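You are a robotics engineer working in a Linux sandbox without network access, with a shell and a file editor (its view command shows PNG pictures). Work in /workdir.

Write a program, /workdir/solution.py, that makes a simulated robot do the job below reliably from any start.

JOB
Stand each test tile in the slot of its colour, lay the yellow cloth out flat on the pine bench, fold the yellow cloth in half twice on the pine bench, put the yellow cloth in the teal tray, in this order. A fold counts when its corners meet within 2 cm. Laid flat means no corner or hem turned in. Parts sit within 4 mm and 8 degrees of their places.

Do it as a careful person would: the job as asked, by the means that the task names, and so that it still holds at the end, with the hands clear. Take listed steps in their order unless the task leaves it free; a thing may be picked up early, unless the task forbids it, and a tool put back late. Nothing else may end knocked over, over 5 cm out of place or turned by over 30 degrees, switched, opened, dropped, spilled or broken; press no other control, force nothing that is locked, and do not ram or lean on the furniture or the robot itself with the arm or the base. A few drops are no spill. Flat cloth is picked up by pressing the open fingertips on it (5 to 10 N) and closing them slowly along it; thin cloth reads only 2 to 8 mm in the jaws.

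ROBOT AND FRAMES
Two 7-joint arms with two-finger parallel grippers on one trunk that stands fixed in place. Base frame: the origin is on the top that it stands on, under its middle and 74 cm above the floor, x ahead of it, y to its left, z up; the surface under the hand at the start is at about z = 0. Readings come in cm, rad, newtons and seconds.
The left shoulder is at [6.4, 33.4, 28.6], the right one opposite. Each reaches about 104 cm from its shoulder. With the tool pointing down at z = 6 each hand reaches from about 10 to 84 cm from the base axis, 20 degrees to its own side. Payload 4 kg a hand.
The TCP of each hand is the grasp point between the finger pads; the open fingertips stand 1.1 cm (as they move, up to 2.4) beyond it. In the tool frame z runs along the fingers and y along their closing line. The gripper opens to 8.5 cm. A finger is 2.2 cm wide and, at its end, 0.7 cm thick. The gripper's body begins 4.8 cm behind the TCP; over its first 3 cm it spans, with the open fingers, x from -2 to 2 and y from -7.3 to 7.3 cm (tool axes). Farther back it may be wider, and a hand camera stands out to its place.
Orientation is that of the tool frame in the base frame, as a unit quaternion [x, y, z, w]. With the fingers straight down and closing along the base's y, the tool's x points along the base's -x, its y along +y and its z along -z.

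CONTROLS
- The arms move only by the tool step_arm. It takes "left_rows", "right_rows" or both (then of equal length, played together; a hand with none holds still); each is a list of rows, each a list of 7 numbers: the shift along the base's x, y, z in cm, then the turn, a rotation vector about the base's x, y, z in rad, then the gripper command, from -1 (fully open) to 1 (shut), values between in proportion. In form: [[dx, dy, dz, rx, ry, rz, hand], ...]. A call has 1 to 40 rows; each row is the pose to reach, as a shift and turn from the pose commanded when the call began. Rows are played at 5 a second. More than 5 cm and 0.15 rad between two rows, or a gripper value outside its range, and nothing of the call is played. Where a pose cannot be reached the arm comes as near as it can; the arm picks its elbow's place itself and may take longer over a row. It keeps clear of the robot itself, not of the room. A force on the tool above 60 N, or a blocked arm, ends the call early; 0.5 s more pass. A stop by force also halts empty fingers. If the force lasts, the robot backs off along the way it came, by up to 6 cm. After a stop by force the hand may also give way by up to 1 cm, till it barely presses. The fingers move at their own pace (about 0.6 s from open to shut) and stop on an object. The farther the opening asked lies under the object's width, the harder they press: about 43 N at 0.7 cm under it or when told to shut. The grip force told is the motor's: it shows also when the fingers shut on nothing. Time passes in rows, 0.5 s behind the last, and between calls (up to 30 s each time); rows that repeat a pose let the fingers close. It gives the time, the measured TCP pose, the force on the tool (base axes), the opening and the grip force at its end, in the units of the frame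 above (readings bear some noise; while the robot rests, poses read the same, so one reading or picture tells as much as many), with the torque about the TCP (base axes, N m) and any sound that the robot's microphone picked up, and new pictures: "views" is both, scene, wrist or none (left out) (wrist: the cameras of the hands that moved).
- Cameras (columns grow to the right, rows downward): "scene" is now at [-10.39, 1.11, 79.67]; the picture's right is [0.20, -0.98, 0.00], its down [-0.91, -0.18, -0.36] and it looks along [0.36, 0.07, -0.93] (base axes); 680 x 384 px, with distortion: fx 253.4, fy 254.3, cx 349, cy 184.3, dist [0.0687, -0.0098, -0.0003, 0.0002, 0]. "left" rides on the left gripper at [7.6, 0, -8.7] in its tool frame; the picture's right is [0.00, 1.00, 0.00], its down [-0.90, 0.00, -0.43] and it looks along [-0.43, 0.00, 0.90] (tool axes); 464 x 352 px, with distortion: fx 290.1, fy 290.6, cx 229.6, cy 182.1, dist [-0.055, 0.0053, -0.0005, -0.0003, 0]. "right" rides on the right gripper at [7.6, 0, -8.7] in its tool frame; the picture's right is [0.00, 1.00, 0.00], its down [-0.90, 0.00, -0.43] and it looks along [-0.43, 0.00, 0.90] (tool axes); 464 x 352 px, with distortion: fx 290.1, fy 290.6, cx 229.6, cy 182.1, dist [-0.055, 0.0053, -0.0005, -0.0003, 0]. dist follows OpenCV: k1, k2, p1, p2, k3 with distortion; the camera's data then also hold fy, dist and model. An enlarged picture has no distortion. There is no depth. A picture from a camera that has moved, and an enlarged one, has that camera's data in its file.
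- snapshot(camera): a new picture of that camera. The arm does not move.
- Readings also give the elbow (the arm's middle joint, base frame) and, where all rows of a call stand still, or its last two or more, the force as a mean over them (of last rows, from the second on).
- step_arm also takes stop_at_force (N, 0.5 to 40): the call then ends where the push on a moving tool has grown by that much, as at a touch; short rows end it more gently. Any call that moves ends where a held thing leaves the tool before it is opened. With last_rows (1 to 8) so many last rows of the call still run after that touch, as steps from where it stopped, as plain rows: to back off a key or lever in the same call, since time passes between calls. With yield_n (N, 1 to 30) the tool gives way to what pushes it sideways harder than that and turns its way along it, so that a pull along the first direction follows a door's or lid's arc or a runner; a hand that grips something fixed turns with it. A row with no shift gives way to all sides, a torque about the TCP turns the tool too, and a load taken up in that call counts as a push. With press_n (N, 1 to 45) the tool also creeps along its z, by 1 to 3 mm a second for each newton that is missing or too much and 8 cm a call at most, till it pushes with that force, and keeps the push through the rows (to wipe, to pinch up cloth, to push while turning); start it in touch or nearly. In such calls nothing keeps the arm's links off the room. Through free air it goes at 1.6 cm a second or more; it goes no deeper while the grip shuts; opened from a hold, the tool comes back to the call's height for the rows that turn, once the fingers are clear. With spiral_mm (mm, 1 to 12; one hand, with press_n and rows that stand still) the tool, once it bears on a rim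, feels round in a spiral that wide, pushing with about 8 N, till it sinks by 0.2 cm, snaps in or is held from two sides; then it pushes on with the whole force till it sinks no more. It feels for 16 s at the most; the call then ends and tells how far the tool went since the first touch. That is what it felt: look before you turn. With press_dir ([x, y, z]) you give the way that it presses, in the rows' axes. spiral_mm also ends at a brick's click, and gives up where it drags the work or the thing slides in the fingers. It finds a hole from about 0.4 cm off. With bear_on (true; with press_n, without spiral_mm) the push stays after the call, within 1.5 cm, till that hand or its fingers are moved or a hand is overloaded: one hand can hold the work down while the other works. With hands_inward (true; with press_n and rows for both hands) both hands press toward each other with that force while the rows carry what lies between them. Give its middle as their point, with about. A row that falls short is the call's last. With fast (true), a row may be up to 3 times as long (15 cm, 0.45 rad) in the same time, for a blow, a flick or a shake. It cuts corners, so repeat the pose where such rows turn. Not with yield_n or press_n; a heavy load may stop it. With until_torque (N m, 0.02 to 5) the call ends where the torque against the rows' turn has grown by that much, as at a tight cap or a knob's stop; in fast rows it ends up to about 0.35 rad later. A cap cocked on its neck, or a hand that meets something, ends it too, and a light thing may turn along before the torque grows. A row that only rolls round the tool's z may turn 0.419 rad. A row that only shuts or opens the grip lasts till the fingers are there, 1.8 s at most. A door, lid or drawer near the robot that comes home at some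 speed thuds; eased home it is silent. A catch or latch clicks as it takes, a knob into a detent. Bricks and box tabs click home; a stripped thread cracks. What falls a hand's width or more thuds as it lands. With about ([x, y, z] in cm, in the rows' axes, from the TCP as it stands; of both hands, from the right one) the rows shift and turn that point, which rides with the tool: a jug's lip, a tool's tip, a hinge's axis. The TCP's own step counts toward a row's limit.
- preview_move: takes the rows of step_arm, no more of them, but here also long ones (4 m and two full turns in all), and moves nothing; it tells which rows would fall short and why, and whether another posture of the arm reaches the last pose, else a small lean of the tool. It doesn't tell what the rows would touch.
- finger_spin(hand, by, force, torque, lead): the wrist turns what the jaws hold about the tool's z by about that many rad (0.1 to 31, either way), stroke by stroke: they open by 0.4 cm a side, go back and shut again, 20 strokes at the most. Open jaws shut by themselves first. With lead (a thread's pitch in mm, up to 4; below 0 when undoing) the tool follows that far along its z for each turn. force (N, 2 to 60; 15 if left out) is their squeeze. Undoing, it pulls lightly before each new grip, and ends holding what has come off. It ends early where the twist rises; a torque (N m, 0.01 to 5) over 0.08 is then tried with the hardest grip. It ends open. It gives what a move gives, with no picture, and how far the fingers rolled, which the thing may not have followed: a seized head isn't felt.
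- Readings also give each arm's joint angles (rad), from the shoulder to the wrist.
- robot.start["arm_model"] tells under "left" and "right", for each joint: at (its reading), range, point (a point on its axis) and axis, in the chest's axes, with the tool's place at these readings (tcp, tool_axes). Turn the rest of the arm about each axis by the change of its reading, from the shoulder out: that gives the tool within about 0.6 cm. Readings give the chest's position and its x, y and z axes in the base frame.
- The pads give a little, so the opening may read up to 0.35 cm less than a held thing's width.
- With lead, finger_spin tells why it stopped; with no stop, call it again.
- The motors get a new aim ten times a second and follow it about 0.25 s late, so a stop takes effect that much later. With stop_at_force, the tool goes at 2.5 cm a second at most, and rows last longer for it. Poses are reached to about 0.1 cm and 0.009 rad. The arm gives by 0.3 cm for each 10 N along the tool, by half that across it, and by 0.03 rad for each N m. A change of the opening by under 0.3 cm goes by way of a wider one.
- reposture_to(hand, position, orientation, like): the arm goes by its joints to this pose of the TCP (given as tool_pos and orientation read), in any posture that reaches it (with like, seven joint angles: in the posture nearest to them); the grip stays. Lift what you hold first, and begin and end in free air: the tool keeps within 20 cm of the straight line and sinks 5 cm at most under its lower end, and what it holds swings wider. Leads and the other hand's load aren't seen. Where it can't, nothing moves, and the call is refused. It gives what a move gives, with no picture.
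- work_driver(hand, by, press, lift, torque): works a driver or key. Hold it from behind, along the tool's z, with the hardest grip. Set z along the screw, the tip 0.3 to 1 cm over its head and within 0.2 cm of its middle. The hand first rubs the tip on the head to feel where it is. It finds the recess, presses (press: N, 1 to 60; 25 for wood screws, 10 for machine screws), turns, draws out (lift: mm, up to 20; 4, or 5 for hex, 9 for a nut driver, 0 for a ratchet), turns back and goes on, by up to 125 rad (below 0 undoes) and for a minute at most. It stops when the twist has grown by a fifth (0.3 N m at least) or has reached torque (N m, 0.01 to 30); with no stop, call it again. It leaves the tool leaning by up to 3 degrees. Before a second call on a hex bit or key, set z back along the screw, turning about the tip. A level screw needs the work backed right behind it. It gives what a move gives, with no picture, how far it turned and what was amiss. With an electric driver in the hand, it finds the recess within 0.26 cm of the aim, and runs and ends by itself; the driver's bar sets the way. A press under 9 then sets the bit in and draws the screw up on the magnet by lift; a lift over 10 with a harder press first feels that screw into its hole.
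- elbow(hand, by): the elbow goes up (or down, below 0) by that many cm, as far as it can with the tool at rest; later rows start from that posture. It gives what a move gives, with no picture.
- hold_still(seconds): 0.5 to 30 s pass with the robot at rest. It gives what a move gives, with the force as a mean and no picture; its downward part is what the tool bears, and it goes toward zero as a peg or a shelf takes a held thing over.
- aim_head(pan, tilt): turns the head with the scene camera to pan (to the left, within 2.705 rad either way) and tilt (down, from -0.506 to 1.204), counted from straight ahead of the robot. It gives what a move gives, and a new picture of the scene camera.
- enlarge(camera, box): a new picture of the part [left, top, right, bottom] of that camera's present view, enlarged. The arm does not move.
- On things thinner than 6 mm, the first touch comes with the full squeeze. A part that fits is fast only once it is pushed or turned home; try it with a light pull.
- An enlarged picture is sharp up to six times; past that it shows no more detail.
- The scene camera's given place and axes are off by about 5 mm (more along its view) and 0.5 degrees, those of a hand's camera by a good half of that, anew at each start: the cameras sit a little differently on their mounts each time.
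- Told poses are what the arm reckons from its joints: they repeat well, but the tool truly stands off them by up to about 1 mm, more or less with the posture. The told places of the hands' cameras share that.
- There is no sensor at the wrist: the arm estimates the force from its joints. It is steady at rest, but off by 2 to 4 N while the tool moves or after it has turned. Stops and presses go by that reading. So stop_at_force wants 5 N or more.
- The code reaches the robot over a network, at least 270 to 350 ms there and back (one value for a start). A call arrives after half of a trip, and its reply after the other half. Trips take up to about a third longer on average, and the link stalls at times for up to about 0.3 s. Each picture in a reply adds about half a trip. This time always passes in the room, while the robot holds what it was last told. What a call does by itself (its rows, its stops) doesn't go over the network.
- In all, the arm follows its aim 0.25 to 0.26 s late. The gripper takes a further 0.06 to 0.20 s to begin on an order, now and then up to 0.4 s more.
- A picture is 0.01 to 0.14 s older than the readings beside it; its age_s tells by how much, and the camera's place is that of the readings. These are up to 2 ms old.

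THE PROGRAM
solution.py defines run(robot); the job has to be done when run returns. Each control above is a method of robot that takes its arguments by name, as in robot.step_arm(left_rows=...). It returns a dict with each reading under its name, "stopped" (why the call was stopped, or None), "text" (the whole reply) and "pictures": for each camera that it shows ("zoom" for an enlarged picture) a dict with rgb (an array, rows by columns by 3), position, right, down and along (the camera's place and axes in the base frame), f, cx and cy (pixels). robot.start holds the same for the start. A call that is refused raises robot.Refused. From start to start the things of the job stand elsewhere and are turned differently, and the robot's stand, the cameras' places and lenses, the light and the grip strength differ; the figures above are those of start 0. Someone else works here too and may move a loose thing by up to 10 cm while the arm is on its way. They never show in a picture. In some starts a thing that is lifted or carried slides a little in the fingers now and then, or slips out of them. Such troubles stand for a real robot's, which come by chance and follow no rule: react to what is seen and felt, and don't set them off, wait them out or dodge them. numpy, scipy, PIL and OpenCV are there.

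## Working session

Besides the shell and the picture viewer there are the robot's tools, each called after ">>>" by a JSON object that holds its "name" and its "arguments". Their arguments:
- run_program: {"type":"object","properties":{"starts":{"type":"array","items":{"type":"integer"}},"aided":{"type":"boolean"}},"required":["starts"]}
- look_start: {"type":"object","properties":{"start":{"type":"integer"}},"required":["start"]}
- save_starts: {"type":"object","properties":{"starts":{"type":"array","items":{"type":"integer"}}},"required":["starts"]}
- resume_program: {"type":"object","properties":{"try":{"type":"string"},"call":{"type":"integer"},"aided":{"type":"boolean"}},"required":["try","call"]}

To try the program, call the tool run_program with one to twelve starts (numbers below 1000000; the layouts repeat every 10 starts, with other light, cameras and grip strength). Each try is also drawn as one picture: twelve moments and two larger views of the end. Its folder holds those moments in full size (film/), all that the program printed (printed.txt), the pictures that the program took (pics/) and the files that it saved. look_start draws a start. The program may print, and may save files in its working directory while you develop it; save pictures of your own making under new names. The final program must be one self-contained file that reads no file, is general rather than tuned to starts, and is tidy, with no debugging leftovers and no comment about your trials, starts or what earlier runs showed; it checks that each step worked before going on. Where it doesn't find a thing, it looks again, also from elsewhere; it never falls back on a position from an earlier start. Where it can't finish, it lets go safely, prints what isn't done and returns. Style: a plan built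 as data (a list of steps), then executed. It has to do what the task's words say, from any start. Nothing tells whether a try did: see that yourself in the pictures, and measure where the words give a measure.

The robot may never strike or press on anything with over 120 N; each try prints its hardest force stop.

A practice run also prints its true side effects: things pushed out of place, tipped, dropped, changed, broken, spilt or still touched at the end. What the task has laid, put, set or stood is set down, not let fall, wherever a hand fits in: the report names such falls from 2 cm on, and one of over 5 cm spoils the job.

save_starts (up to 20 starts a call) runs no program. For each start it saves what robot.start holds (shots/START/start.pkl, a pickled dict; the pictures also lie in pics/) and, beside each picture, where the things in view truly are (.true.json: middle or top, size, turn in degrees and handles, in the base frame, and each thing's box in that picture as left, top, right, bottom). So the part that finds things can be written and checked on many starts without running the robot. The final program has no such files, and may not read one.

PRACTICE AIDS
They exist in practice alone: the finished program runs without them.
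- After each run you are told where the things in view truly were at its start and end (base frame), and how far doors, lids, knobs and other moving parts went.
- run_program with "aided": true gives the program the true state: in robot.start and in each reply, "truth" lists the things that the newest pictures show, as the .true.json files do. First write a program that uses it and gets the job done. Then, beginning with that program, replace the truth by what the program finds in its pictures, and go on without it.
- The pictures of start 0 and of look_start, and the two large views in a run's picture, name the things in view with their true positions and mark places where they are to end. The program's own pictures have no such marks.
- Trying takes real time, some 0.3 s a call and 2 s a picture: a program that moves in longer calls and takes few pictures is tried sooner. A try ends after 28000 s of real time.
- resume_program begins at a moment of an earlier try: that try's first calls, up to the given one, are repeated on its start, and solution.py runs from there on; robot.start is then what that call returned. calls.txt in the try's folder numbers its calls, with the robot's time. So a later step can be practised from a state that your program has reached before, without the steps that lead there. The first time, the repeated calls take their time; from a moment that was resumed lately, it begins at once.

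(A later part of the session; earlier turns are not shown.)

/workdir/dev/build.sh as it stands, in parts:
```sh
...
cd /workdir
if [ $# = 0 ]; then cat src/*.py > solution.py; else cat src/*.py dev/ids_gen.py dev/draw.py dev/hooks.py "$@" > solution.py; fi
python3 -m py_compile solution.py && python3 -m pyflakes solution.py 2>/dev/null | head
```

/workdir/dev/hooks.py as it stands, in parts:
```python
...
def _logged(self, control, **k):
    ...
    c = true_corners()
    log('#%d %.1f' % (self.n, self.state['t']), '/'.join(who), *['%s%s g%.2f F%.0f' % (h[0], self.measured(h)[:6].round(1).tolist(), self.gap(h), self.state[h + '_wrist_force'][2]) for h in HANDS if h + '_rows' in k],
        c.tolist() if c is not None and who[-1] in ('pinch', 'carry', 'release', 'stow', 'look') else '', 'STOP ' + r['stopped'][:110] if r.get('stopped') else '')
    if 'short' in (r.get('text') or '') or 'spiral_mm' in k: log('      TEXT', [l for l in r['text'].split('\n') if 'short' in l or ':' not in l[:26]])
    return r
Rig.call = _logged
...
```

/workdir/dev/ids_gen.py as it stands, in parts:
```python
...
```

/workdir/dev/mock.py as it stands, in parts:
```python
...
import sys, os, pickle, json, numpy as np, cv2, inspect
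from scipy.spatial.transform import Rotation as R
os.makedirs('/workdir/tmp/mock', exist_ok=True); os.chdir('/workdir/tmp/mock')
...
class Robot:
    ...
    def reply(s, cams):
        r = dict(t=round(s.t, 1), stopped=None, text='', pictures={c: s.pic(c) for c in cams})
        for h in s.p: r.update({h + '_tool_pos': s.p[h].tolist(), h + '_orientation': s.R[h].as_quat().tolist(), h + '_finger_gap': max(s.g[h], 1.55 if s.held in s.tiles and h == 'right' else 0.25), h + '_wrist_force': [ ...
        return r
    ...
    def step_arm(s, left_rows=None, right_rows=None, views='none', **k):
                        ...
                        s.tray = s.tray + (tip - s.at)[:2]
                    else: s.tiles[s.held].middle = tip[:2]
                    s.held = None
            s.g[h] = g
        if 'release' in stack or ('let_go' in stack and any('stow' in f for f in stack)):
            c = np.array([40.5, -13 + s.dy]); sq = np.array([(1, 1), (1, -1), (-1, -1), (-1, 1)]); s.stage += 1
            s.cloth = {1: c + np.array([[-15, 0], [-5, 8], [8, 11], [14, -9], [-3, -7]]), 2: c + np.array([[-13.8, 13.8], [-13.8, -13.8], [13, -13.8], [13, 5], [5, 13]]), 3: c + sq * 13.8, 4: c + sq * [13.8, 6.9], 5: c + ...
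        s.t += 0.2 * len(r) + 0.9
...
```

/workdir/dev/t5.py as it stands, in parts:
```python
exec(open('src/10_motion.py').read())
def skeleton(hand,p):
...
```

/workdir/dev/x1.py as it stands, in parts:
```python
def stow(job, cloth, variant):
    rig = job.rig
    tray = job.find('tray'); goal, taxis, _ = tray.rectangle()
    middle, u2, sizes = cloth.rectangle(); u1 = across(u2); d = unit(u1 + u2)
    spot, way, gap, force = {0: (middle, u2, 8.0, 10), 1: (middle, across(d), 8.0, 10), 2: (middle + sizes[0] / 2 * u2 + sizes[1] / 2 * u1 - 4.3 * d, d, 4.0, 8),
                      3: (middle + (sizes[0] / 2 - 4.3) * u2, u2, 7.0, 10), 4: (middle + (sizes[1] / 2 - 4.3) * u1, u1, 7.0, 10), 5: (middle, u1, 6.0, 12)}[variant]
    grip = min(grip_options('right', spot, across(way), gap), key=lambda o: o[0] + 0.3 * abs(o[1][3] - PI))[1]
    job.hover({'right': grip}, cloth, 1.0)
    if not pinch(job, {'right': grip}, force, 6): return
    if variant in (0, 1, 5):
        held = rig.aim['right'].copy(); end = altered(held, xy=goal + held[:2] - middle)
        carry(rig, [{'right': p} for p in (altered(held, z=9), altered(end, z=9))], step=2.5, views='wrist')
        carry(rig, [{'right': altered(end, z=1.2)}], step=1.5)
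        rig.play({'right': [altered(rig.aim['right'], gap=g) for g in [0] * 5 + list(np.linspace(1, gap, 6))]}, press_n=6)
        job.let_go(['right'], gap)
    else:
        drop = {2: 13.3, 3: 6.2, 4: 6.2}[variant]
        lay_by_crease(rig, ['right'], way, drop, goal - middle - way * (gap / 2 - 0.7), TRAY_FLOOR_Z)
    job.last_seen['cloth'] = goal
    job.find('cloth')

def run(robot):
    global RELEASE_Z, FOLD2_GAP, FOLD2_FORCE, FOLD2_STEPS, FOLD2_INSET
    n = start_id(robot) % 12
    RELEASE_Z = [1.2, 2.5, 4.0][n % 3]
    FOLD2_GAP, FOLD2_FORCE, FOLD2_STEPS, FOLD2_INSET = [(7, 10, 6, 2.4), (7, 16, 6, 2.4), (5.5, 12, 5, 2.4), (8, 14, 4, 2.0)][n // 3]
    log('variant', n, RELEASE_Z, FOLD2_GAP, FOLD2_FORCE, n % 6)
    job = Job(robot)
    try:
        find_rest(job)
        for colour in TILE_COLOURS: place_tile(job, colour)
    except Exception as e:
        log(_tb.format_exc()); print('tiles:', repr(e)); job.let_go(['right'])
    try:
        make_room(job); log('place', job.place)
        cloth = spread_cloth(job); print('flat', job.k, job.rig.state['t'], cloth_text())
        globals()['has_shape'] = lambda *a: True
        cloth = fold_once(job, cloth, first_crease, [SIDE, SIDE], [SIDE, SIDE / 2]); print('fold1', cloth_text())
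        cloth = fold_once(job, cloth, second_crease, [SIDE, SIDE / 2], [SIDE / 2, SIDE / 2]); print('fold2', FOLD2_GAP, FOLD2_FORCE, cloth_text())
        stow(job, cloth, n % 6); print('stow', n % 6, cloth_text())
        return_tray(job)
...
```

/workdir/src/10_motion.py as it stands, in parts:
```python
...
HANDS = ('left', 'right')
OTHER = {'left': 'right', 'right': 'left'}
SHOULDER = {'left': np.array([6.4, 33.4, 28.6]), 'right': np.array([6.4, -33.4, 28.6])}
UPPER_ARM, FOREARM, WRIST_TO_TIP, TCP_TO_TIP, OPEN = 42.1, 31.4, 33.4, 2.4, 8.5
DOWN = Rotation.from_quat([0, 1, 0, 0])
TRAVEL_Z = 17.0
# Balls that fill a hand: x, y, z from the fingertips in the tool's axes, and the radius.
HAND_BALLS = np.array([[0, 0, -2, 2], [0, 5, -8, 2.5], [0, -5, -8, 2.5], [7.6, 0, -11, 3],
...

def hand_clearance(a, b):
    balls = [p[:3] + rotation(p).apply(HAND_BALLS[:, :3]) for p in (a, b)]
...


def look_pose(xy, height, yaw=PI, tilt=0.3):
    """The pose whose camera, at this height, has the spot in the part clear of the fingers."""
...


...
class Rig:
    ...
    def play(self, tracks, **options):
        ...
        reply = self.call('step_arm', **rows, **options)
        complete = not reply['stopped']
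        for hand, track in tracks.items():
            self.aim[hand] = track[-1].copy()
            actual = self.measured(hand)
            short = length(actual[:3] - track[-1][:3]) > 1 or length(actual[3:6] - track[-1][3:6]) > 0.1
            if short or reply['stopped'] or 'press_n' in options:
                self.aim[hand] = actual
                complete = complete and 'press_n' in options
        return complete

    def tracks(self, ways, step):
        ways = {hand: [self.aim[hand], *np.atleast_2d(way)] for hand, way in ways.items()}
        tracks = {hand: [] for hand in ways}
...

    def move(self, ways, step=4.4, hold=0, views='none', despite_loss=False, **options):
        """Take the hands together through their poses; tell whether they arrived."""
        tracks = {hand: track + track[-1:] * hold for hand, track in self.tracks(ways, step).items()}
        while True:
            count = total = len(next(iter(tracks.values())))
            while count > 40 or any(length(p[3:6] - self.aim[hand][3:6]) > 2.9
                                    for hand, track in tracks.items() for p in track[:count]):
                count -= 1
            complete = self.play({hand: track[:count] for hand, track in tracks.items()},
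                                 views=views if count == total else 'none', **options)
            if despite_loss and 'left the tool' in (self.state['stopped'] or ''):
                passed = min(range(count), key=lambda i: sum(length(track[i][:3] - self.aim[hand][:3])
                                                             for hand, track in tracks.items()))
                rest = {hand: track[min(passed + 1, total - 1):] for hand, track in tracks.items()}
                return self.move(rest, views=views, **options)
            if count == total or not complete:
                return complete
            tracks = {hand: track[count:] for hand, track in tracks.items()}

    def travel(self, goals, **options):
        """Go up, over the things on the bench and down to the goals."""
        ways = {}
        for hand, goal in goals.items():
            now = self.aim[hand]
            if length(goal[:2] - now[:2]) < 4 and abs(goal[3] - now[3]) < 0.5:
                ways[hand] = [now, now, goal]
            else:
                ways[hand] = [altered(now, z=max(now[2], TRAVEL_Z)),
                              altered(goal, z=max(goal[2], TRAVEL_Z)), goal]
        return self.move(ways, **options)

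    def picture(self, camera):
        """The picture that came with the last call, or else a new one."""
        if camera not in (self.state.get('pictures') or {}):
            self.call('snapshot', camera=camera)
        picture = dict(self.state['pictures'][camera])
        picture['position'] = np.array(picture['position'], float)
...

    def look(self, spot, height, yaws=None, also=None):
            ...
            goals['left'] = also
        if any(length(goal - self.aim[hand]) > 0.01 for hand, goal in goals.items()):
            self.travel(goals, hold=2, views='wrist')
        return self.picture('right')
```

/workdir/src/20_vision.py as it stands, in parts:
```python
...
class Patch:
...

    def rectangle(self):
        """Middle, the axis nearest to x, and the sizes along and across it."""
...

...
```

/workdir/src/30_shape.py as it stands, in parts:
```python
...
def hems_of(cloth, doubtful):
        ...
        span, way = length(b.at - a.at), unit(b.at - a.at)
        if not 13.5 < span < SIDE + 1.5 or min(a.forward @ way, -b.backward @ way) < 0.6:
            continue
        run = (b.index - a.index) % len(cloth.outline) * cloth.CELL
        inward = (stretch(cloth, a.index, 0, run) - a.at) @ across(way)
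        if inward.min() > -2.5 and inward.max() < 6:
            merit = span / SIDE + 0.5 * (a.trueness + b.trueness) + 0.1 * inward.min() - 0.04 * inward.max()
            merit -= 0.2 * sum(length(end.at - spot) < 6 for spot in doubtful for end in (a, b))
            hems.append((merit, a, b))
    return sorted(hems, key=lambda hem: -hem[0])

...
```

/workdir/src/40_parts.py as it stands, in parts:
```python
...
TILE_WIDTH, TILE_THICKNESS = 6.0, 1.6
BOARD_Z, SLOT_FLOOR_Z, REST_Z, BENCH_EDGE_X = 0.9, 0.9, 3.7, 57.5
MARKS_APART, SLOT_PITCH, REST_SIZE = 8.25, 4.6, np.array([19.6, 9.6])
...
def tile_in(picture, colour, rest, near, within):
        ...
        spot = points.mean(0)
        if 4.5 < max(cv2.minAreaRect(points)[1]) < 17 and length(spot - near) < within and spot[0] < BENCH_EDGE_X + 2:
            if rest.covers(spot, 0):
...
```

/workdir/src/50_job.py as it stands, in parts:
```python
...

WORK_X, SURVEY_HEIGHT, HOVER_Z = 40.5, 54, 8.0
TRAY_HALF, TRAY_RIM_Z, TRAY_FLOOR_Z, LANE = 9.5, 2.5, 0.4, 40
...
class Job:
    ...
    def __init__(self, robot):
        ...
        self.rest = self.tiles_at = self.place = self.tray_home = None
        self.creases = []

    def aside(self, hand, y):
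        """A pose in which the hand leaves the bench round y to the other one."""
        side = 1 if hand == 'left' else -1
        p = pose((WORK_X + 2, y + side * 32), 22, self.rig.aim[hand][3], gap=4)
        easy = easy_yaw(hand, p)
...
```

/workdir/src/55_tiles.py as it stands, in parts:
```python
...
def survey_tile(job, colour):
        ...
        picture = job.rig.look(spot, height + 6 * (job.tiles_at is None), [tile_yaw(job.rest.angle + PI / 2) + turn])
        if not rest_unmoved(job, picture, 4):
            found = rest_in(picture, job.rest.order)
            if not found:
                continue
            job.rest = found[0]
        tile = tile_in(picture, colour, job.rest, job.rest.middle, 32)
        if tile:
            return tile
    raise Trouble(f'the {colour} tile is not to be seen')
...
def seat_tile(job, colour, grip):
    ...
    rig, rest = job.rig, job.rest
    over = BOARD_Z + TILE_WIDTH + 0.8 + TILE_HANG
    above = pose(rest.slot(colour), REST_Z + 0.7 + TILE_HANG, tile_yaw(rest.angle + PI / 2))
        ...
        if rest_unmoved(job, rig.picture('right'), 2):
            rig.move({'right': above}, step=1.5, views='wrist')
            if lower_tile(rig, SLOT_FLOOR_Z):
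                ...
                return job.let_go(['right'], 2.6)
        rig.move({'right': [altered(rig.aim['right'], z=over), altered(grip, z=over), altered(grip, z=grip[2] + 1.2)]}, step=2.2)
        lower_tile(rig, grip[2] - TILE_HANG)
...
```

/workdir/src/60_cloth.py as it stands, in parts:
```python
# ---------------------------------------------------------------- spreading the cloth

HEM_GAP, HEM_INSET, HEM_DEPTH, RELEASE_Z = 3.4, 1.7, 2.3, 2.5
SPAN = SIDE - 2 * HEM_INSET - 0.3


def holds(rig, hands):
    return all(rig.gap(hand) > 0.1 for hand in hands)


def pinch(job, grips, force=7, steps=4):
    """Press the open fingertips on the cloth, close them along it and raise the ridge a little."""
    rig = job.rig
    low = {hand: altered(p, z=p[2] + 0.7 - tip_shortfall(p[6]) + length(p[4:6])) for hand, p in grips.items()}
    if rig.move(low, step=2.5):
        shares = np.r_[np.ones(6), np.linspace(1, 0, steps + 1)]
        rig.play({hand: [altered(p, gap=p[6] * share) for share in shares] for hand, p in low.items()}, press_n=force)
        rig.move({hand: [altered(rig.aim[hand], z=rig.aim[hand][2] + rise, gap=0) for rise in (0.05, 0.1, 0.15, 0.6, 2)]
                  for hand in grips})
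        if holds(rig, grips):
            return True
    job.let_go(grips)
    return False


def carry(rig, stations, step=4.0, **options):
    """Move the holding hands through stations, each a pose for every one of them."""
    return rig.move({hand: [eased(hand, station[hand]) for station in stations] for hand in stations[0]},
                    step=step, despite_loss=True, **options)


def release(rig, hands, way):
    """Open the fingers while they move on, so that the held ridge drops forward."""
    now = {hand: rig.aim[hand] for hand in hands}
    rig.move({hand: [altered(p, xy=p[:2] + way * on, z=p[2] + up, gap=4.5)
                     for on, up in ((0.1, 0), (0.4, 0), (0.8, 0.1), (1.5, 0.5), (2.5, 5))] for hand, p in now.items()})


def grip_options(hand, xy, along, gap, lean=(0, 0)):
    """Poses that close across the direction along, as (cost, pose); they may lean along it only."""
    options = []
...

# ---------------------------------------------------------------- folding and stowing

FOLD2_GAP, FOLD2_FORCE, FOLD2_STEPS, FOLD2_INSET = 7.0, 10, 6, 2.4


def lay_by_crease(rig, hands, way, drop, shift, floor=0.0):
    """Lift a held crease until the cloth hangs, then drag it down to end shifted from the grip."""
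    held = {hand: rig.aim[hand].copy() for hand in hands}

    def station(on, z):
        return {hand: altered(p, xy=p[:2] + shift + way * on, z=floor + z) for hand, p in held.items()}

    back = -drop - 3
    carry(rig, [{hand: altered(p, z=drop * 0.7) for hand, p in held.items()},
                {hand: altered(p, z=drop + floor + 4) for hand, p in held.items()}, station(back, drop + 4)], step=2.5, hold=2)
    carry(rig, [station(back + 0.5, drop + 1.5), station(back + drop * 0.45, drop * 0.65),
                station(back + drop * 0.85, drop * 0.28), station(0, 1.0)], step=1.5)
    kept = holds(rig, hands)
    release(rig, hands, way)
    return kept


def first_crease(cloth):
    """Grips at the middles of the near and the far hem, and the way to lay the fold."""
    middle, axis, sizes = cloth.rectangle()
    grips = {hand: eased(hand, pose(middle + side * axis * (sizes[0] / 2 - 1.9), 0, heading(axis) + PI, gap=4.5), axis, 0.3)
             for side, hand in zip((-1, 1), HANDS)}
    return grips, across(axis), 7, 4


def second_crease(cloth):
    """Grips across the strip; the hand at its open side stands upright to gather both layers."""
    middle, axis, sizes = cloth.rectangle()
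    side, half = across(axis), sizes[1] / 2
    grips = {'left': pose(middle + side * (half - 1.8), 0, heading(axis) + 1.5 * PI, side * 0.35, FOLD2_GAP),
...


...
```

```bash
cd /workdir
python3 - <<'E'
import re
def sub(path, old, new):
    s=open(path).read(); assert s.count(old)==1, (path, old[:50], s.count(old)); open(path,'w').write(s.replace(old,new))
def between(path, start, end, new):
    s=open(path).read(); i=s.index(start); j=s.index(end,i) if end else len(s); open(path,'w').write(s[:i]+new+s[j:])
open('dev/ed.py','w').write('''def sub(path, old, new):
    s=open(path).read(); assert s.count(old)==1, (path, old[:50], s.count(old)); open(path,'w').write(s.replace(old,new))
def between(path, start, end, new):
    s=open(path).read(); i=s.index(start); j=s.index(end,i) if end else len(s); open(path,'w').write(s[:i]+new+s[j:])
''')
M='src/10_motion.py'
sub(M,"OTHER = {'left': 'right', 'right': 'left'}\n","OTHER = {'left': 'right', 'right': 'left'}\nOUTWARD = {'left': np.array([0, 1.0]), 'right': np.array([0, -1.0])}\n")
sub(M,"TRAVEL_Z = 17.0\n","TRAVEL_Z, GIVE_PER_NEWTON = 17.0, 0.03\n")
between(M,"def hand_clearance","def look_pose",'''def arm_points(hand, p):
    """Points along the upper arm and forearm, with the elbow up, and along the hand."""
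    shoulder, along = SHOULDER[hand], rotation(p).apply([0, 0, 1])
    wrist = p[:3] - WRIST_TO_TIP * along
    d, line = length(wrist - shoulder), unit(wrist - shoulder)
    on = np.clip((UPPER_ARM ** 2 + d * d - FOREARM ** 2) / (2 * d), 0, UPPER_ARM)
    elbow = shoulder + on * line + np.sqrt(UPPER_ARM ** 2 - on ** 2) * unit([0, 0, 1] - line * line[2])
    return (np.vstack([np.linspace(shoulder, elbow, 10), np.linspace(elbow, wrist, 10)]),
            np.linspace(wrist, p[:3] - 10 * along, 8))


def crowding(left, right):
    """Zero where the two hands, and the arms behind them, keep well clear of each other."""
    balls = [p[:3] + rotation(p).apply(HAND_BALLS[:, :3]) for p in (left, right)]
    hands = (cdist(*balls) - HAND_BALLS[:, 3, None] - HAND_BALLS[None, :, 3]).min()
    (arm, hand), (other_arm, other_hand) = arm_points('left', left), arm_points('right', right)
    arms = min(cdist(arm, np.vstack([other_arm, other_hand])).min(), cdist(hand, other_arm).min())
    return 2 * max(0, 0.8 - hands) + max(0, 17.5 - arms)


''')
sub(M,"from scipy.spatial.transform","from scipy.spatial.distance import cdist\nfrom scipy.spatial.transform")
between(M,"        complete = not reply['stopped']\n","    def tracks",'''        complete = not reply['stopped']
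        for hand, track in tracks.items():
            self.aim[hand] = track[-1]
            self.aim[hand] = self.measured(hand)
            miss = self.aim[hand] - track[-1]
            if 'press_n' in options:
                self.aim[hand][2] -= GIVE_PER_NEWTON * options['press_n']
            elif length(miss[:3]) > 1 or length(miss[3:6]) > 0.1:
                complete = False
        return complete

''')
between(M,"    def move(self","    def picture",'''    def move(self, ways, step=4.4, hold=0, views='none', despite_loss=False, **options):
        """Take the hands together through their poses; tell whether they arrived."""
        tracks = {hand: track + track[-1:] * hold for hand, track in self.tracks(ways, step).items()}
        count = total = len(next(iter(tracks.values())))
        while count > 40 or any(length(p[3:6] - self.aim[hand][3:6]) > 2.9
                                for hand, track in tracks.items() for p in track[:count]):
            count -= 1
        complete = self.play({hand: track[:count] for hand, track in tracks.items()},
                             views=views if count == total else 'none', **options)
        if despite_loss and 'left the tool' in (self.state['stopped'] or ''):
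            count = min(total - 1, 1 + min(range(count), key=lambda i: sum(
                length(track[i][:3] - self.aim[hand][:3]) for hand, track in tracks.items())))
        elif count == total or not complete:
            return complete
        return self.move({hand: track[count:] for hand, track in tracks.items()}, 4.5, 0, views, despite_loss, **options)

    def travel(self, goals, **options):
        """Go up, over the things on the bench and down to the goals."""
        ways, parting = {}, 4.0 * (crowding(*(altered(self.aim[hand], z=TRAVEL_Z) for hand in HANDS)) > 0)
        for hand, goal in goals.items():
            now = self.aim[hand]
            if length(goal[:2] - now[:2]) < 4 and abs(goal[3] - now[3]) < 0.5:
                ways[hand] = [now, now, goal]
            else:
                ways[hand] = [altered(now, xy=now[:2] + parting * OUTWARD[hand], z=max(now[2], TRAVEL_Z)),
                              altered(goal, z=max(goal[2], TRAVEL_Z)), goal]
        return self.move(ways, **options)

    def part(self):
        """Take the hands away from each other, one after the other."""
        for hand in HANDS:
            now = self.aim[hand]
            away = altered(now, xy=now[:2] + 8 * OUTWARD[hand], z=max(now[2], TRAVEL_Z - 4))
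            self.move({hand: eased(hand, away)})

''')
sub(M,'''        if any(length(goal - self.aim[hand]) > 0.01 for hand, goal in goals.items()):
            self.travel(goals, hold=2, views='wrist')
''','''        if any(length(goal - self.aim[hand]) > 0.4 for hand, goal in goals.items()):
            if not self.travel(goals, hold=2, views='wrist'):
                self.part()
                self.travel(goals, hold=2, views='wrist')
''')

S='src/30_shape.py'
between(S,"        if not 13.5 < span","    return sorted(hems",'''        run = (b.index - a.index) % len(cloth.outline) * cloth.CELL
        if span < 12 or run > SIDE + 2 or min(a.forward @ way, -b.backward @ way) < 0.6:
            continue
        inward = (stretch(cloth, a.index, 0, run) - a.at) @ across(way)
        merit = 0.8 * run / SIDE + 0.6 * (a.trueness ** 2 + b.trueness ** 2) + 0.04 * inward.min() - 0.08 * inward.max()
        hems.append((merit - 0.2 * sum(length(end.at - spot) < 6 for spot in doubtful for end in (a, b)), a, b))
''')

P='src/40_parts.py'
sub(P,"= 0.9, 0.9, 3.7, 57.5","= 0.9, 2.1, 3.7, 57.5")
sub(P,"length(spot - near) < within and spot[0] < BENCH_EDGE_X + 2:","length(spot - near) < within and NEAREST_X < spot[0] < BENCH_EDGE_X + 2:")
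sub(P,"BOARD_Z, SLOT_FLOOR_Z, REST_Z, BENCH_EDGE_X = 0.9, 2.1, 3.7, 57.5","BOARD_Z, SLOT_FLOOR_Z, REST_Z = 0.9, 2.1, 3.7\nNEAREST_X, BENCH_EDGE_X = 18.0, 57.5")

T='src/55_tiles.py'
between(T,"        if not rest_unmoved(job, picture, 4):","        if tile:",'''        found = rest_in(picture, job.rest.order)
        if not found:
            continue
        if len(found[1]) >= 6 or not rest_unmoved(job, picture, 4):
            job.rest = found[0]
        tile = tile_in(picture, colour, job.rest, job.rest.middle, 27)
''')
sub(T,"over = BOARD_Z + TILE_WIDTH + 0.8 + TILE_HANG","over = SLOT_FLOOR_Z + TILE_WIDTH + 0.6 + TILE_HANG")
between(T,"            rig.move({'right': above}, step=1.5, views='wrist')","        rig.move({'right': [altered(rig.aim['right'], z=over), altered(grip",'''            rig.move({'right': above}, step=1.5)
            if lower_tile(rig, SLOT_FLOOR_Z):
                return job.let_go(['right'], 2.6)
''')

J='src/50_job.py'
sub(J,"        self.creases = []\n","")
sub(J,'''        side = 1 if hand == 'left' else -1
        p = pose((WORK_X + 2, y + side * 32), 22,''','''        p = pose([WORK_X + 2, y] + 32 * OUTWARD[hand], 22,''')

open('src/60_cloth.py','w').write('''# ---------------------------------------------------------------- spreading the cloth

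HEM_GAP, HEM_MARGIN, FINGER_INSET, PRESS_Z, RELEASE_Z = 4.0, 0.8, 1.6, -0.05, 2.5
HEM_DEPTH = HEM_GAP / 2 + HEM_MARGIN
HANG_Z = SIDE + 1.4


def holds(rig, hands):
    return all(rig.gap(hand) > 0.1 for hand in hands)


def pinch(job, grips, force=9, steps=4, shifts=None):
    """Press the open fingertips on the cloth, close them along it and raise the ridge a little."""
    rig, shifts = job.rig, shifts or {hand: np.zeros(2) for hand in grips}
    low = {hand: altered(p, z=p[2] + 0.5 - tip_shortfall(p[6]) + length(p[4:6])) for hand, p in grips.items()}
    if rig.move(low, step=2.5):
        shares = np.r_[np.ones(5), np.linspace(1, 0, steps + 1)]
        rig.play({hand: [altered(p, xy=p[:2] + shifts[hand] * (1 - share), gap=p[6] * share) for share in shares]
                  for hand, p in low.items()}, press_n=force)
        rig.move({hand: [altered(rig.aim[hand], z=rig.aim[hand][2] + rise, gap=0) for rise in (0.05, 0.1, 0.15, 0.8, 2.2)]
                  for hand in grips})
        if holds(rig, grips):
            return True
    job.let_go(grips)
    return False


def carry(rig, stations, step=4.0, **options):
    """Move the holding hands through stations, each a pose for every one of them."""
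    return rig.move({hand: [eased(hand, station[hand]) for station in stations] for hand in stations[0]},
                    step=step, despite_loss=True, **options)


def swing(start, end, heights):
    """Stations that turn and shift a pair of hands together from start to end."""
    (a, b), (c, d) = ([poses[hand][:2] for hand in HANDS] for poses in (start, end))
    stations = []
    for share, z in zip(np.linspace(0, 1, len(heights)), heights):
        half = toward(heading(a - b) + share * wrap(heading(c - d) - heading(a - b))) / 2
        half *= length(a - b) + share * (length(c - d) - length(a - b))
        middle = (a + b + share * (c + d - a - b)) / 2
        stations.append({hand: altered(start[hand] + share * (end[hand] - start[hand]), middle + side * half, z)
                         for side, hand in zip((1, -1), HANDS)})
    return stations


def release(rig, hands, way):
    """Open the fingers while they move on, so that the held ridge drops forward."""
    now = {hand: rig.aim[hand] for hand in hands}
    rig.move({hand: [altered(p, xy=p[:2] + way * on, z=p[2] + up, gap=4.5)
                     for on, up in ((0.1, 0), (0.4, 0), (0.8, 0.1), (1.5, 0.5), (2.5, 5))] for hand, p in now.items()})


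def iron(rig, outward, back, drag, gap=HEM_GAP, floor=0.0):
    """Set the held ridges down, part the fingertips along the cloth and draw it smooth with them."""
    ways = {}
    for hand, out in outward.items():
        p = rig.aim[hand]
        p = altered(p, xy=p[:2] + back, z=floor + PRESS_Z + length(p[4:6]))
        ways[hand] = [p, p] + [altered(p, xy=p[:2] + out * opening / 2, z=p[2] - tip_shortfall(opening), gap=opening)
                               for opening in np.linspace(0, gap, 6)[1:]]
        p = altered(ways[hand][-1], xy=ways[hand][-1][:2] + drag[hand])
        ways[hand] += [p, p, altered(p, z=p[2] + 0.8)]
    rig.move(ways, step=0.8)
    rig.move({hand: altered(rig.aim[hand], z=floor + HOVER_Z) for hand in outward})


def grip_options(hand, xy, closing, gap, lean=(0, 0)):
    """Poses that close along a direction, as (cost, pose); they lean across that direction only."""
    options = []
    for half_turns in range(-3, 4):
        p = pose(xy, 0, heading(across(closing)) + half_turns * PI, lean, gap)
        if abs(p[3] - easy_yaw(hand, xy)) < PI:
            p = eased(hand, p, across(closing), 0.4)
            options.append((strain(hand, p) + 2 * length(p[4:6]), p))
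    return options


def footing(cloth, spot, closing, gap):
    """The place nearest to the spot at which both fingertips stand on the cloth, or None."""
    shifts = np.array(sorted(itertools.product(np.arange(-2.4, 2.5, 0.2), repeat=2), key=length))
    tips = [closing * side * gap / 2 + across(closing) * end * 0.6 for side in (1, -1) for end in (1, -1)]
    good = np.all([cloth.depth(spot + shifts + tip) > 0.55 for tip in tips], 0)
    return spot + shifts[good.argmax()] if good.any() else None


def splay(span):
    """How far two hands lean apart to hold this near together."""
    return np.interp(span, [9, 14], [0.22, 0])


def plan_hem(job, cloth, start, end, lengthwise):
    """The best way to hold a hem with both hands: (cost, grips, yaws to lay it with, way along x)."""
    places = []
    for mark, along, inward in ((start, start.forward, across(start.forward)), (end, end.backward, -across(end.backward))):
        closing, other = (along, inward) if lengthwise else (inward, along)
        places.append((footing(cloth, mark.at + FINGER_INSET * other + HEM_DEPTH * closing, closing, HEM_GAP), closing, along))
    if any(place[0] is None for place in places):
        return None
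    plans, span = [], length(places[0][0] - places[1][0])
    for way in (1, -1):
        turn = wrap(way * PI / 2 - heading(end.at - start.at))
        if abs(turn) > 1.7:
            continue
        choices = [grip_options(hand, spot, closing, HEM_GAP, -along * splay(span))
                   for hand, (spot, closing, along) in zip(HANDS, places[::-way])]
        for pair in itertools.product(*choices):
            grips, yaws, ends = dict(zip(HANDS, (p for _, p in pair))), {}, []
            cost = sum(cost for cost, _ in pair) + 0.8 * abs(turn) + crowding(*(altered(p, z=10) for _, p in pair))
            for hand, p in grips.items():
                yaws[hand] = p[3] + turn + wrap(PI / 2 * (not lengthwise) - p[3] - turn, PI)
                ends.append(pose(job.place + OUTWARD[hand] * span / 2, 0, yaws[hand], OUTWARD[hand] * splay(span)))
                cost += strain(hand, eased(hand, ends[-1])) + 0.1 * abs(p[3] - job.rig.aim[hand][3])
            shifts = {hand: along * HEM_GAP / 2 * lengthwise for hand, (_, _, along) in zip(HANDS, places[::-way])}
            plans.append((cost + crowding(*ends), grips, yaws, way, shifts, lengthwise))
    return min(plans, key=lambda plan: plan[0], default=None)


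def lay_by_hem(job, yaws, way, lengthwise, short, ironed):
    """Lift the held hem, draw it taut and lay the cloth down by dragging it along x."""
    rig, forward = job.rig, np.array([way, 0])
    held = {hand: rig.aim[hand] for hand in HANDS}
    span = length(held['left'][:2] - held['right'][:2])
    taut = SIDE - 2 * (HEM_DEPTH + HEM_GAP / 2 if lengthwise else FINGER_INSET) - 0.3

    def station(on, z, lean):
        return {hand: pose(job.place - [short, 0] + forward * on + OUTWARD[hand] * span / 2, z, yaws[hand],
                           forward * lean + OUTWARD[hand] * splay(span)) for hand in HANDS}

    if carry(rig, swing(held, station(-10, HANG_Z, 0.3), (9, 18, 25, HANG_Z))) and span < taut - 0.5 and holds(rig, HANDS):
        span = taut
        if not carry(rig, [station(-10, HANG_Z, 0.3)], step=0.5, stop_at_force=6):
            span = abs(rig.aim['left'][1] - rig.aim['right'][1]) - 0.6
    reach = SIDE / 2 - (FINGER_INSET + 2.5 if lengthwise else HEM_DEPTH + HEM_GAP / 2 + 0.5) * ironed - 4.2 * (not ironed)
    carry(rig, [station(-16, HANG_Z - 2, 0.45), station(-14, 21, 0.45), station(-6, 13, 0.35), station(2, 6, 0.15),
                station(reach - 3, RELEASE_Z + 0.4, 0), station(reach, RELEASE_Z, 0)], step=2.4)
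    if not ironed:
        release(rig, HANDS, forward)
    elif lengthwise:
        iron(rig, OUTWARD, -0.5 * forward, {hand: 3.5 * forward + 0.4 * OUTWARD[hand] for hand in HANDS})
    else:
        iron(rig, {hand: forward for hand in HANDS}, -1.2 * forward, {hand: 3.0 * forward + 0.4 * OUTWARD[hand] for hand in HANDS})
    return [rig.aim[hand][:2] for hand in HANDS]


def one_handed(job, cloth, spot, closings):
    """The easiest grip of one hand near a spot of the cloth, or None."""
    plans = []
    for hand, closing in itertools.product(HANDS, closings):
        place = footing(cloth, spot, closing, HEM_GAP)
        for cost, p in grip_options(hand, place, closing, HEM_GAP) if place is not None else []:
            plans.append((cost + length(place - spot) + 0.5 * abs(p[3] - easy_yaw(hand, job.place))
                          + max(0, -0.05 * (place - job.place) @ OUTWARD[hand]), {hand: p}))
    return min(plans, key=lambda plan: plan[0], default=(0, None))[1]


def plan_heap(job, cloth, attempt):
    """A grip far along a flank of a likely corner, and on every third attempt inside the heap."""
    grips, closings = None, [toward(angle) for angle in np.arange(4) * PI / 4]
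    flanks = [(corner.trueness + 0.04 * min(run, SIDE / 2), corner, sign * np.clip(run - 1.5, 2, SIDE / 2))
              for corner in corners_of(cloth) for sign in (1, -1)
              for run in [length(flank_end(cloth, corner, sign).at - corner.at)]]
    if attempt % 3 < min(2, len(flanks)):
        _, corner, run = sorted(flanks, key=lambda flank: -flank[0])[attempt % 3]
        middle, along, _ = line_through(stretch(cloth, corner.index, run - 1.5, run + 1.5))
        grips = one_handed(job, cloth, middle + across(along) * 2.4, [along, across(along)])
    grips = grips or one_handed(job, cloth, cloth.deepest(), closings)
    if not grips:
        raise Trouble('there is no place on the cloth for the fingertips')
    return grips


def lay_by_point(job, hand):
    """Let the cloth hang from one hand and drag it toward the robot, so that corners trail."""
    rig, (x, y) = job.rig, job.place
    held = rig.aim[hand]
    path = [(-5, 30, 0.0), (6, 38, 0.3), (13, 38, 0.4), (10, 29, 0.4), (3, 18, 0.3), (-7, 7, 0.1), (-17, RELEASE_Z, 0)]
    stations = [{hand: pose((x + on, y), z, held[3], (-lean, 0))} for on, z, lean in path]
    carry(rig, [{hand: altered(held, z=18)}] + stations[:3])
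    carry(rig, stations[3:], step=2.8)
    release(rig, [hand], np.array([-1, 0]))
    return [rig.aim[hand][:2]]


def clear_tray(job):
    """Where the cloth reaches to the tray, lift that part over the rim and lay it back."""
    for _ in range(4):
        cloth = job.find('cloth')
        tray = Patch(cloth.picture, 'teal', cloth.middle, TRAY_RIM_Z / 2)
        if tray.area < 30 or (apart := cdist(cloth.outline, tray.outline).min(1)).min() > 2:
            return
        job.place, tip = cloth.middle, cloth.outline[apart.argmin()]
        away = unit(cloth.middle - tip)
        grips = one_handed(job, cloth, tip + 4.2 * away, [across(away)]) or plan_heap(job, cloth, 2)
        if job.hover(grips, cloth, 2.0) and pinch(job, grips):
            (hand, p), = grips.items()
            carry(job.rig, [{hand: altered(p, xy=tip + away * on, z=z, gap=0)}
                            for on, z in ((2, 3.5), (-1, 6), (-1.5, 12), (4, 12), (10, 7), (11, 4))], step=1.8)
            release(job.rig, [hand], away)
    raise Trouble('the cloth does not come clear of the tray')


def lies_flat(cloth, slack=0.0):
    corner, side = misfit(cloth)
    return np.abs(cloth.rectangle()[2] - SIDE).max() < 0.9 + slack and corner < 1.1 + slack and side < 0.9 + slack


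def spread_cloth(job):
    doubtful, heaves = [], 0
    for attempt in range(MAXTRY):
        cloth = job.find('cloth')
        if lies_flat(cloth, 0.03 * attempt):
            return cloth
        opened = cloth.area > 0.6 * SIDE ** 2
        lengthwise, ironed = VARIANT(job, opened)
        plans = [(plan[0] - 4 * merit, *plan[1:]) for merit, start, end in hems_of(cloth, doubtful)[:6]
                 if merit > (0.2 if opened else 0.6 if doubtful else 1.4)
                 and (plan := plan_hem(job, cloth, start, end, lengthwise and length(end.at - start.at) > 24)) and plan[0] < 4]
        if plans:
            _, grips, yaws, way, shifts, lengthwise = min(plans, key=lambda plan: plan[0])
        else:
            grips, shifts, heaves = plan_heap(job, cloth, heaves), None, heaves + 1
        if job.hover(grips, cloth, 1.2 if opened else 3.0) and pinch(job, grips, shifts=shifts):
            doubtful = lay_by_hem(job, yaws, way, lengthwise, 3.0 * (not opened), ironed) if plans else lay_by_point(job, *grips)
            job.last_seen['cloth'] = job.place
        else:
            doubtful += [grip[:2] for grip in grips.values()]
    raise Trouble('the cloth does not come to lie flat')


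''')
sub('src/20_vision.py','''    def rectangle(self):''','''    def deepest(self):
        return self.origin + np.array(np.unravel_index(self.depths.argmax(), self.depths.shape))[::-1] * self.CELL

    def rectangle(self):''')
open('src/65_fold.py','w').write('''# ---------------------------------------------------------------- folding and stowing

FOLD1_WAY = toward(np.radians(50))
FOLD2_GAP, FOLD2_FORCE, FOLD2_STEPS, FOLD2_INSET = 7.0, 10, 6, 2.4


def lay_by_crease(rig, end, way, drop, floor=0.0):
    """Lift a held crease until the cloth hangs, then drag it down along way to the poses end."""
    def station(on, z):
        return {hand: altered(p, xy=p[:2] + way * on, z=floor + z) for hand, p in end.items()}

    held, back, top = {hand: rig.aim[hand] for hand in end}, -drop - 2.5, floor + drop + 3.5
    stations = [{hand: altered(p, z=drop * 0.7) for hand, p in held.items()}]
    if len(end) == 2:
        stations += swing(held, station(back, 0), [top] * 4)
    else:
        stations += [{hand: altered(p, z=top) for hand, p in held.items()}, station(back, drop + 3.5)]
    arrived = carry(rig, stations, step=2.5, hold=2)
    arrived &= carry(rig, [station(back + 0.5, drop + 1.5), station(back + drop * 0.45, drop * 0.65),
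                           station(back + drop * 0.85, drop * 0.28), station(0, 1.0)], step=1.5)
    return arrived and holds(rig, end)


def turned(grips, turn, middle):
    """The shut grips, turned together about their middle and put with it at a new place."""
    centre, matrix = np.mean([p[:2] for p in grips.values()], 0), np.c_[toward(turn), across(toward(turn))]
    return {hand: altered(p, xy=middle + matrix @ (p[:2] - centre), yaw=p[3] + turn, lean=matrix @ p[4:6], gap=0)
            for hand, p in grips.items()}


def first_crease(job, cloth):
    """Grips at the middles of the side hems; the strip is laid aslant, where both arms reach across it."""
    middle, axis, sizes = cloth.rectangle()
    grips = {hand: eased(hand, pose(middle + side * across(axis) * (sizes[1] / 2 - 1.9), 0, heading(axis) + PI / 2, gap=4.5),
                         across(axis), 0.3) for side, hand in zip((1, -1), HANDS)}
    return grips, axis, FOLD1_WAY, job.place + [0.5, 4], 9, 4


def second_crease(job, cloth):
    """Grips across the strip; the hand at its open side stands upright to gather both layers."""
    middle, axis, sizes = cloth.rectangle()
    side = axis if sizes[0] < sizes[1] else across(axis)
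    side, half = side * np.sign(side @ FOLD1_WAY), sizes.min() / 2
    grips = {'left': pose(middle + side * (half - 1.8), 0, heading(side) + PI, side * 0.35, FOLD2_GAP),
             'right': pose(middle - side * (half - FOLD2_INSET), 0, heading(side), gap=FOLD2_GAP)}
    return grips, -across(side), np.array([1, 0]), job.place + [1, 0], FOLD2_FORCE, FOLD2_STEPS


def has_shape(cloth, sizes):
    spare = np.sort(cloth.rectangle()[2]) - sizes
    return spare.max() < 1.3 and spare.min() > -2.2 and misfit(cloth)[0] < 2.6


def fold_once(job, cloth, crease, before, after):
    """Fold the cloth by lifting its middle line; give it as it then lies, or None if it is askew."""
    for _ in range(4):
        if not has_shape(cloth, before):
            return None
        grips, axis, way, place, force, steps = crease(job, cloth)
        if job.hover(grips, cloth, 1.0) and pinch(job, grips, force, steps):
            gap = grips['right'][6]
            end = turned(grips, wrap(heading(way) - heading(axis)), place + way * (SIDE / 4 - gap / 2))
            kept = lay_by_crease(job.rig, end, way, SIDE / 2 - gap / 2)
            release(job.rig, HANDS, way)
            job.last_seen['cloth'] = place
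            cloth = job.find('cloth')
            return cloth if kept and has_shape(cloth, after) else None
        cloth = job.find('cloth')
    return None


''')
open('dev/x1.py','w').write('''def stow(job, cloth, variant):
    rig = job.rig
    tray = job.find('tray'); goal, taxis, _ = tray.rectangle()
    middle, u2, sizes = cloth.rectangle(); u1 = across(u2); d = unit(u1 + u2)
    edge2 = middle + (sizes[0] / 2 - 1.5) * u2
    spot, closing, gap, force = {0: (edge2, u1, 6.0, 12), 1: (edge2, u1, 6.0, 12), 2: (middle, u2, 8.0, 12), 3: (middle + (sizes[0] / 2 - 3.2) * u2, u1, 8.0, 12),
        4: (middle + sizes[0] / 2 * u2 + sizes[1] / 2 * u1 - 4.3 * d, across(d), 4.5, 10), 5: (middle, u1, 8.0, 12)}[variant]
    grip = min(grip_options('right', spot, closing, gap), key=lambda o: o[0] + 0.3 * abs(o[1][3] - PI))[1]
    job.hover({'right': grip}, cloth, 1.0)
    if not pinch(job, {'right': grip}, force, 6): return
    held = rig.aim['right'].copy(); end = altered(held, xy=goal + held[:2] - middle); zero = {'right': np.zeros(2)}
    if variant in (2, 3, 5):
        carry(rig, [{'right': p} for p in (altered(held, z=10), altered(end, xy=end[:2] - 3 * u2 * (variant == 3), z=10))], step=2.5, views='both')
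        carry(rig, [{'right': altered(end, z=2.5)}], step=1.5)
        iron(rig, zero, 0, zero, gap, TRAY_FLOOR_Z + 0.1)
    elif variant == 1:
        q = turned({'right': grip}, -PI / 2, goal + [0, -5])['right']
        path = [altered(held, z=3), altered(q, xy=[goal[0], middle[1] - 9], z=3), altered(q, xy=goal + [0, 12], z=5), altered(q, xy=goal + [0, 3], z=5), altered(q, z=2.5)]
        carry(rig, [{'right': p} for p in path], step=1.5, views='both')
        iron(rig, zero, 0, zero, gap, TRAY_FLOOR_Z + 0.1)
    else:
        lay_by_crease(rig, {'right': end}, u2 if variant == 0 else d, 12 if variant == 0 else 14.5, TRAY_FLOOR_Z)
        iron(rig, zero, 0, zero, gap, TRAY_FLOOR_Z + 0.1)
    job.last_seen['cloth'] = goal
    job.find('cloth')

def VARIANT(job, opened):
    if not opened: return False, False
    job.v += 1; v = [(False, True), (True, True), (False, False)][job.v % 3]; log('VARIANT lengthwise, ironed', v)
    return v

def run(robot):
    global FOLD2_GAP, FOLD2_FORCE, FOLD2_STEPS, FOLD2_INSET
    n = start_id(robot) % 12
    FOLD2_GAP, FOLD2_FORCE, FOLD2_STEPS, FOLD2_INSET = [(7, 10, 6, 2.4), (7, 16, 6, 2.4), (5, 12, 5, 2.4), (5, 18, 5, 2.4)][n % 4]
    log('variant', n, FOLD2_GAP, FOLD2_FORCE, n // 2)
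    job = Job(robot); job.v = n
    try:
        find_rest(job)
        for colour in TILE_COLOURS if n in (0, 1, 5) else (): place_tile(job, colour)
    except Exception as e:
        log(_tb.format_exc()); print('tiles:', repr(e)); job.let_go(['right'])
    try:
        clear_tray(job); make_room(job); log('place', job.place)
        cloth = spread_cloth(job); print('flat', job.k, job.rig.state['t'], cloth_text())
        globals()['has_shape'] = lambda *a: True
        cloth = fold_once(job, cloth, first_crease, [SIDE, SIDE], [SIDE / 2, SIDE]); print('fold1', cloth_text())
        cloth = fold_once(job, cloth, second_crease, [SIDE / 2, SIDE], [SIDE / 2, SIDE / 2]); print('fold2', FOLD2_GAP, FOLD2_FORCE, cloth_text())
        stow(job, cloth, n // 2); print('stow', n // 2, cloth_text())
        return_tray(job)
    except Exception as e:
        log(_tb.format_exc()); print('cloth:', repr(e))
MAXTRY = 10
''')
H='dev/hooks.py'
sub(H,"('pinch', 'carry', 'release', 'stow', 'look')","('pinch', 'carry', 'release', 'stow', 'look', 'iron')")
sub(H,"[:110]","[:200]")
sub(H,"[l for l in r['text'].split('\\n') if 'short' in l or ':' not in l[:26]]","[l for l in r['text'].split('\\n') if 'short' in l], [np.round(self.state[h + '_elbow']).tolist() for h in HANDS]")
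sub(H,"self.measured(h)[:6].round(1).tolist()","(self.measured(h)[:6].round(2)).tolist()")
sub('dev/mock.py',"if 'release' in stack or ('let_go' in stack and any('stow' in f for f in stack)):","if 'clear_tray' in stack and 'release' in stack: s.cloth = np.array([[30, -14], [28, -8], [17, -6], [13, -9], [15, -17], [20, -20], [29, -19]]) + [0, s.dy]\n        elif 'release' in stack or ('iron' in stack and len(r) < 5):")
sub('dev/mock.py',"4: c + sq * [13.8, 6.9]","4: c + (sq * [6.9, 13.8]) @ np.array([[.643, .766], [-.766, .643]])")
sub('dev/mock.py',"else: s.tiles[s.held].middle = tip[:2]","else: s.tiles[s.held].middle = tip[:2]; s.tiles[s.held].top = tip[2] + 2.8")
sub('dev/mock.py',"h + '_wrist_force': [0, 0, 0]","h + '_wrist_force': [0, 0, 0], h + '_elbow': [0, 0, 0]")
E
dev/build.sh dev/x1.py; for n in 0 4 2; do python3 dev/mock.py $n 2>&1 | tail -12; grep -A12 Traceback tmp/mock/log.txt | tail -8; done
```

```text
tiles: Trouble('the green tile is not to be seen')
REACH right 25.4 [ 30. -25.   2.] ['_logged', 'play', 'move', 'iron']
REACH right 24.7 [ 28. -25.   7.] ['_logged', 'play', 'move', 'iron']
flat 6 177.0 
fold1 
fold2 7 10 
stow 0 
done 268.90000000000003 [ 46.8        -17.45245675]
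    tile = survey_tile(job, colour)
  File "solution.py", line 796, in survey_tile
    raise Trouble(f'the {colour} tile is not to be seen')
Trouble: the green tile is not to be seen

#19 52.7 run/let_go r[44.03, -69.54, 31.15, 0.16, 0.3, 0.05] g8.50 F0  
#20 57.4 find/look l[42.5, 18.57, 22.0, 1.15, 0.0, 0.0] g4.00 F0 r[30.0, -7.39, 41.15, 1.57, -0.0, 0.3] g8.50 F0  
== cloth 1 t 57.4 [ 24.1 -14. ] [23.2 13.2] misfit [4.8 3.4] 
flat 6 137.0 
fold1 
fold2 7 10 
stow 2 
done 224.70000000000002 [ 46.77459412 -32.35620629]
REACH right 25.0 [ 30. -26.   2.] ['_logged', 'play', 'move', 'iron']
REACH right 24.8 [ 28. -26.   7.] ['_logged', 'play', 'move', 'iron']
flat 6 137.5 
fold1 
fold2 5 12 
stow 1 
done 231.60000000000002 [ 46.78310852 -17.34989826]
```

```bash
cd /workdir; python3 - <<'E'
exec(open('dev/ed.py').read())
C='src/60_cloth.py'
between(C,"    reach = SIDE / 2 - (FINGER","    if not ironed:",'''    reach = SIDE / 2 - (FINGER_INSET + 2.5 if lengthwise else HEM_DEPTH + HEM_GAP / 2 + 0.5) * ironed - 4.2 * (not ironed)
    axis = np.array([1, 0] if lengthwise else [0, 1])
    leans = {hand: eased(hand, p, axis)[4:6] for hand, p in station(reach + 2.5, 0, 0).items()}
    last = [{hand: altered(p, lean=leans[hand]) for hand, p in station(on, z, 0).items()}
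            for on, z in ((reach - 3, RELEASE_Z + 0.4), (reach, RELEASE_Z))]
    carry(rig, [station(-16, HANG_Z - 2, 0.45), station(-14, 21, 0.45), station(-6, 13, 0.35), station(2, 6, 0.15), *last], step=2.4)
''')
sub('src/50_job.py',"= 40.5, 54, 8.0","= 41.0, 54, 8.0")
sub('dev/mock.py',"tip[2] + 2.8","round(tip[2] + 2.8, 1)")
sub('src/65_fold.py',"job.place + [0.5, 4]","job.place + [0, 4]")
E
dev/build.sh dev/x1.py; python3 dev/mock.py 0 2>&1 | tail -12; sed -n 9,40p tmp/mock/log.txt | cut -c1-140
```

```text
tiles: Trouble('the green tile is not to be seen')
flat 6 177.2 
fold1 
fold2 7 10 
stow 0 
done 269.1000000000001 [ 46.8        -17.43280724]
   > camera_error [-0.0002, 0.0238, -0.028, -0.0003, 0.0002, 0.0002] (0.0s)
   > rest_in (([38.8, -63.7], -171.0, 8), [None, None]) (0.0s)
#5 17.5 survey_tile/look r[37.91, -58.11, 31.15, 1.73, -0.05, 0.3] g8.50 F0  
   > rest_in (([38.82, -63.71], -171.0, 8), [None, None]) (0.0s)
   > tile_in ('green', ([38.1, -77.11], 100.4, 6.9), [None, None, None]) (0.3s)
#6 20.2 place_tile/pick_tile r[38.1, -77.11, 11.9, 1.75, -0.0, 0.0] g8.50 F0  
   > tile_in ('green', ([38.13, -77.28], 99.0, 6.9), [None, None, None]) (0.3s)
#7 22.1 place_tile/pick_tile r[38.13, -77.28, 7.9, 1.73, -0.0, 0.0] g3.40 F0  
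#8 23.8 place_tile/pick_tile r[38.13, -77.28, 4.3, 1.73, -0.0, 0.0] g3.40 F0  
#9 25.1 place_tile/pick_tile r[38.13, -77.28, 4.3, 1.73, -0.0, 0.0] g1.55 F0  
#10 29.0 place_tile/seat_tile r[45.63, -62.63, 12.1, 1.73, -0.0, 0.0] g1.55 F0  
   > rest_unmoved True (0.0s)
#11 30.5 place_tile/seat_tile r[45.63, -62.63, 7.8, 1.73, -0.0, 0.0] g1.55 F0  
#12 32.6 seat_tile/lower_tile r[45.63, -62.63, 5.3, 1.73, -0.0, 0.0] g1.55 F0  
#13 34.5 seat_tile/let_go r[45.63, -62.63, 10.0, 1.73, -0.0, 0.0] g2.60 F0  
#14 37.0 survey_tile/look r[37.61, -65.05, 25.15, 1.73, -0.05, 0.3] g8.50 F0  
   > rest_in (([38.79, -63.7], -171.0, 7), [None, None]) (0.0s)
   > tile_in ('green', None, [None, None, None]) (0.2s)
#15 39.3 survey_tile/look r[37.52, -64.6, 37.15, 1.73, -0.05, 0.3] g8.50 F0  
   > rest_in (([38.8, -63.64], -170.9, 7), [None, None]) (0.0s)
   > tile_in ('green', None, [None, None, None]) (0.2s)
#16 43.6 survey_tile/look r[32.86, -71.27, 31.15, 3.3, -0.3, -0.05] g8.50 F0  
   > rest_in (([38.77, -63.68], -170.8, 7), [None, None]) (0.0s)
   > tile_in ('green', None, [None, None, None]) (0.2s)
#17 48.9 survey_tile/look r[42.63, -69.72, 31.15, 0.55, 0.22, 0.04] g8.50 F0  
#18 51.0 survey_tile/look r[44.02, -69.49, 31.15, 0.16, 0.3, 0.05] g8.50 F0  
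   > rest_in (([38.8, -63.71], -170.9, 7), [None, None]) (0.0s)
   > tile_in ('green', None, [None, None, None]) (0.2s)
Traceback (most recent call last):
  File "solution.py", line 1279, in run
    for colour in TILE_COLOURS if n in (0, 1, 5) else (): place_tile(job, colour)
                                                          ~~~~~~~~~~^^^^^^^^^^^^^
```

```bash
cd /workdir; python3 - <<'E'
exec(open('dev/ed.py').read())
sub('dev/x1.py',"        for colour in TILE_COLOURS if n in (0, 1, 5) else (): place_tile(job, colour)\n","""        for colour in TILE_COLOURS if n in (0, 1, 5, 10) else ():
            try: place_tile(job, colour)
            except Trouble as e: print(e)
""")
E
dev/build.sh dev/x1.py; python3 dev/mock.py 5 2>&1 | tail -8
```

```text
the green tile is not to be seen
the red tile does not go into its slot
the blue tile is not to be seen
flat 6 289.2 
fold1 
fold2 7 16 
stow 2 
done 381.0000000000001 [ 46.8        -17.47953834]
```

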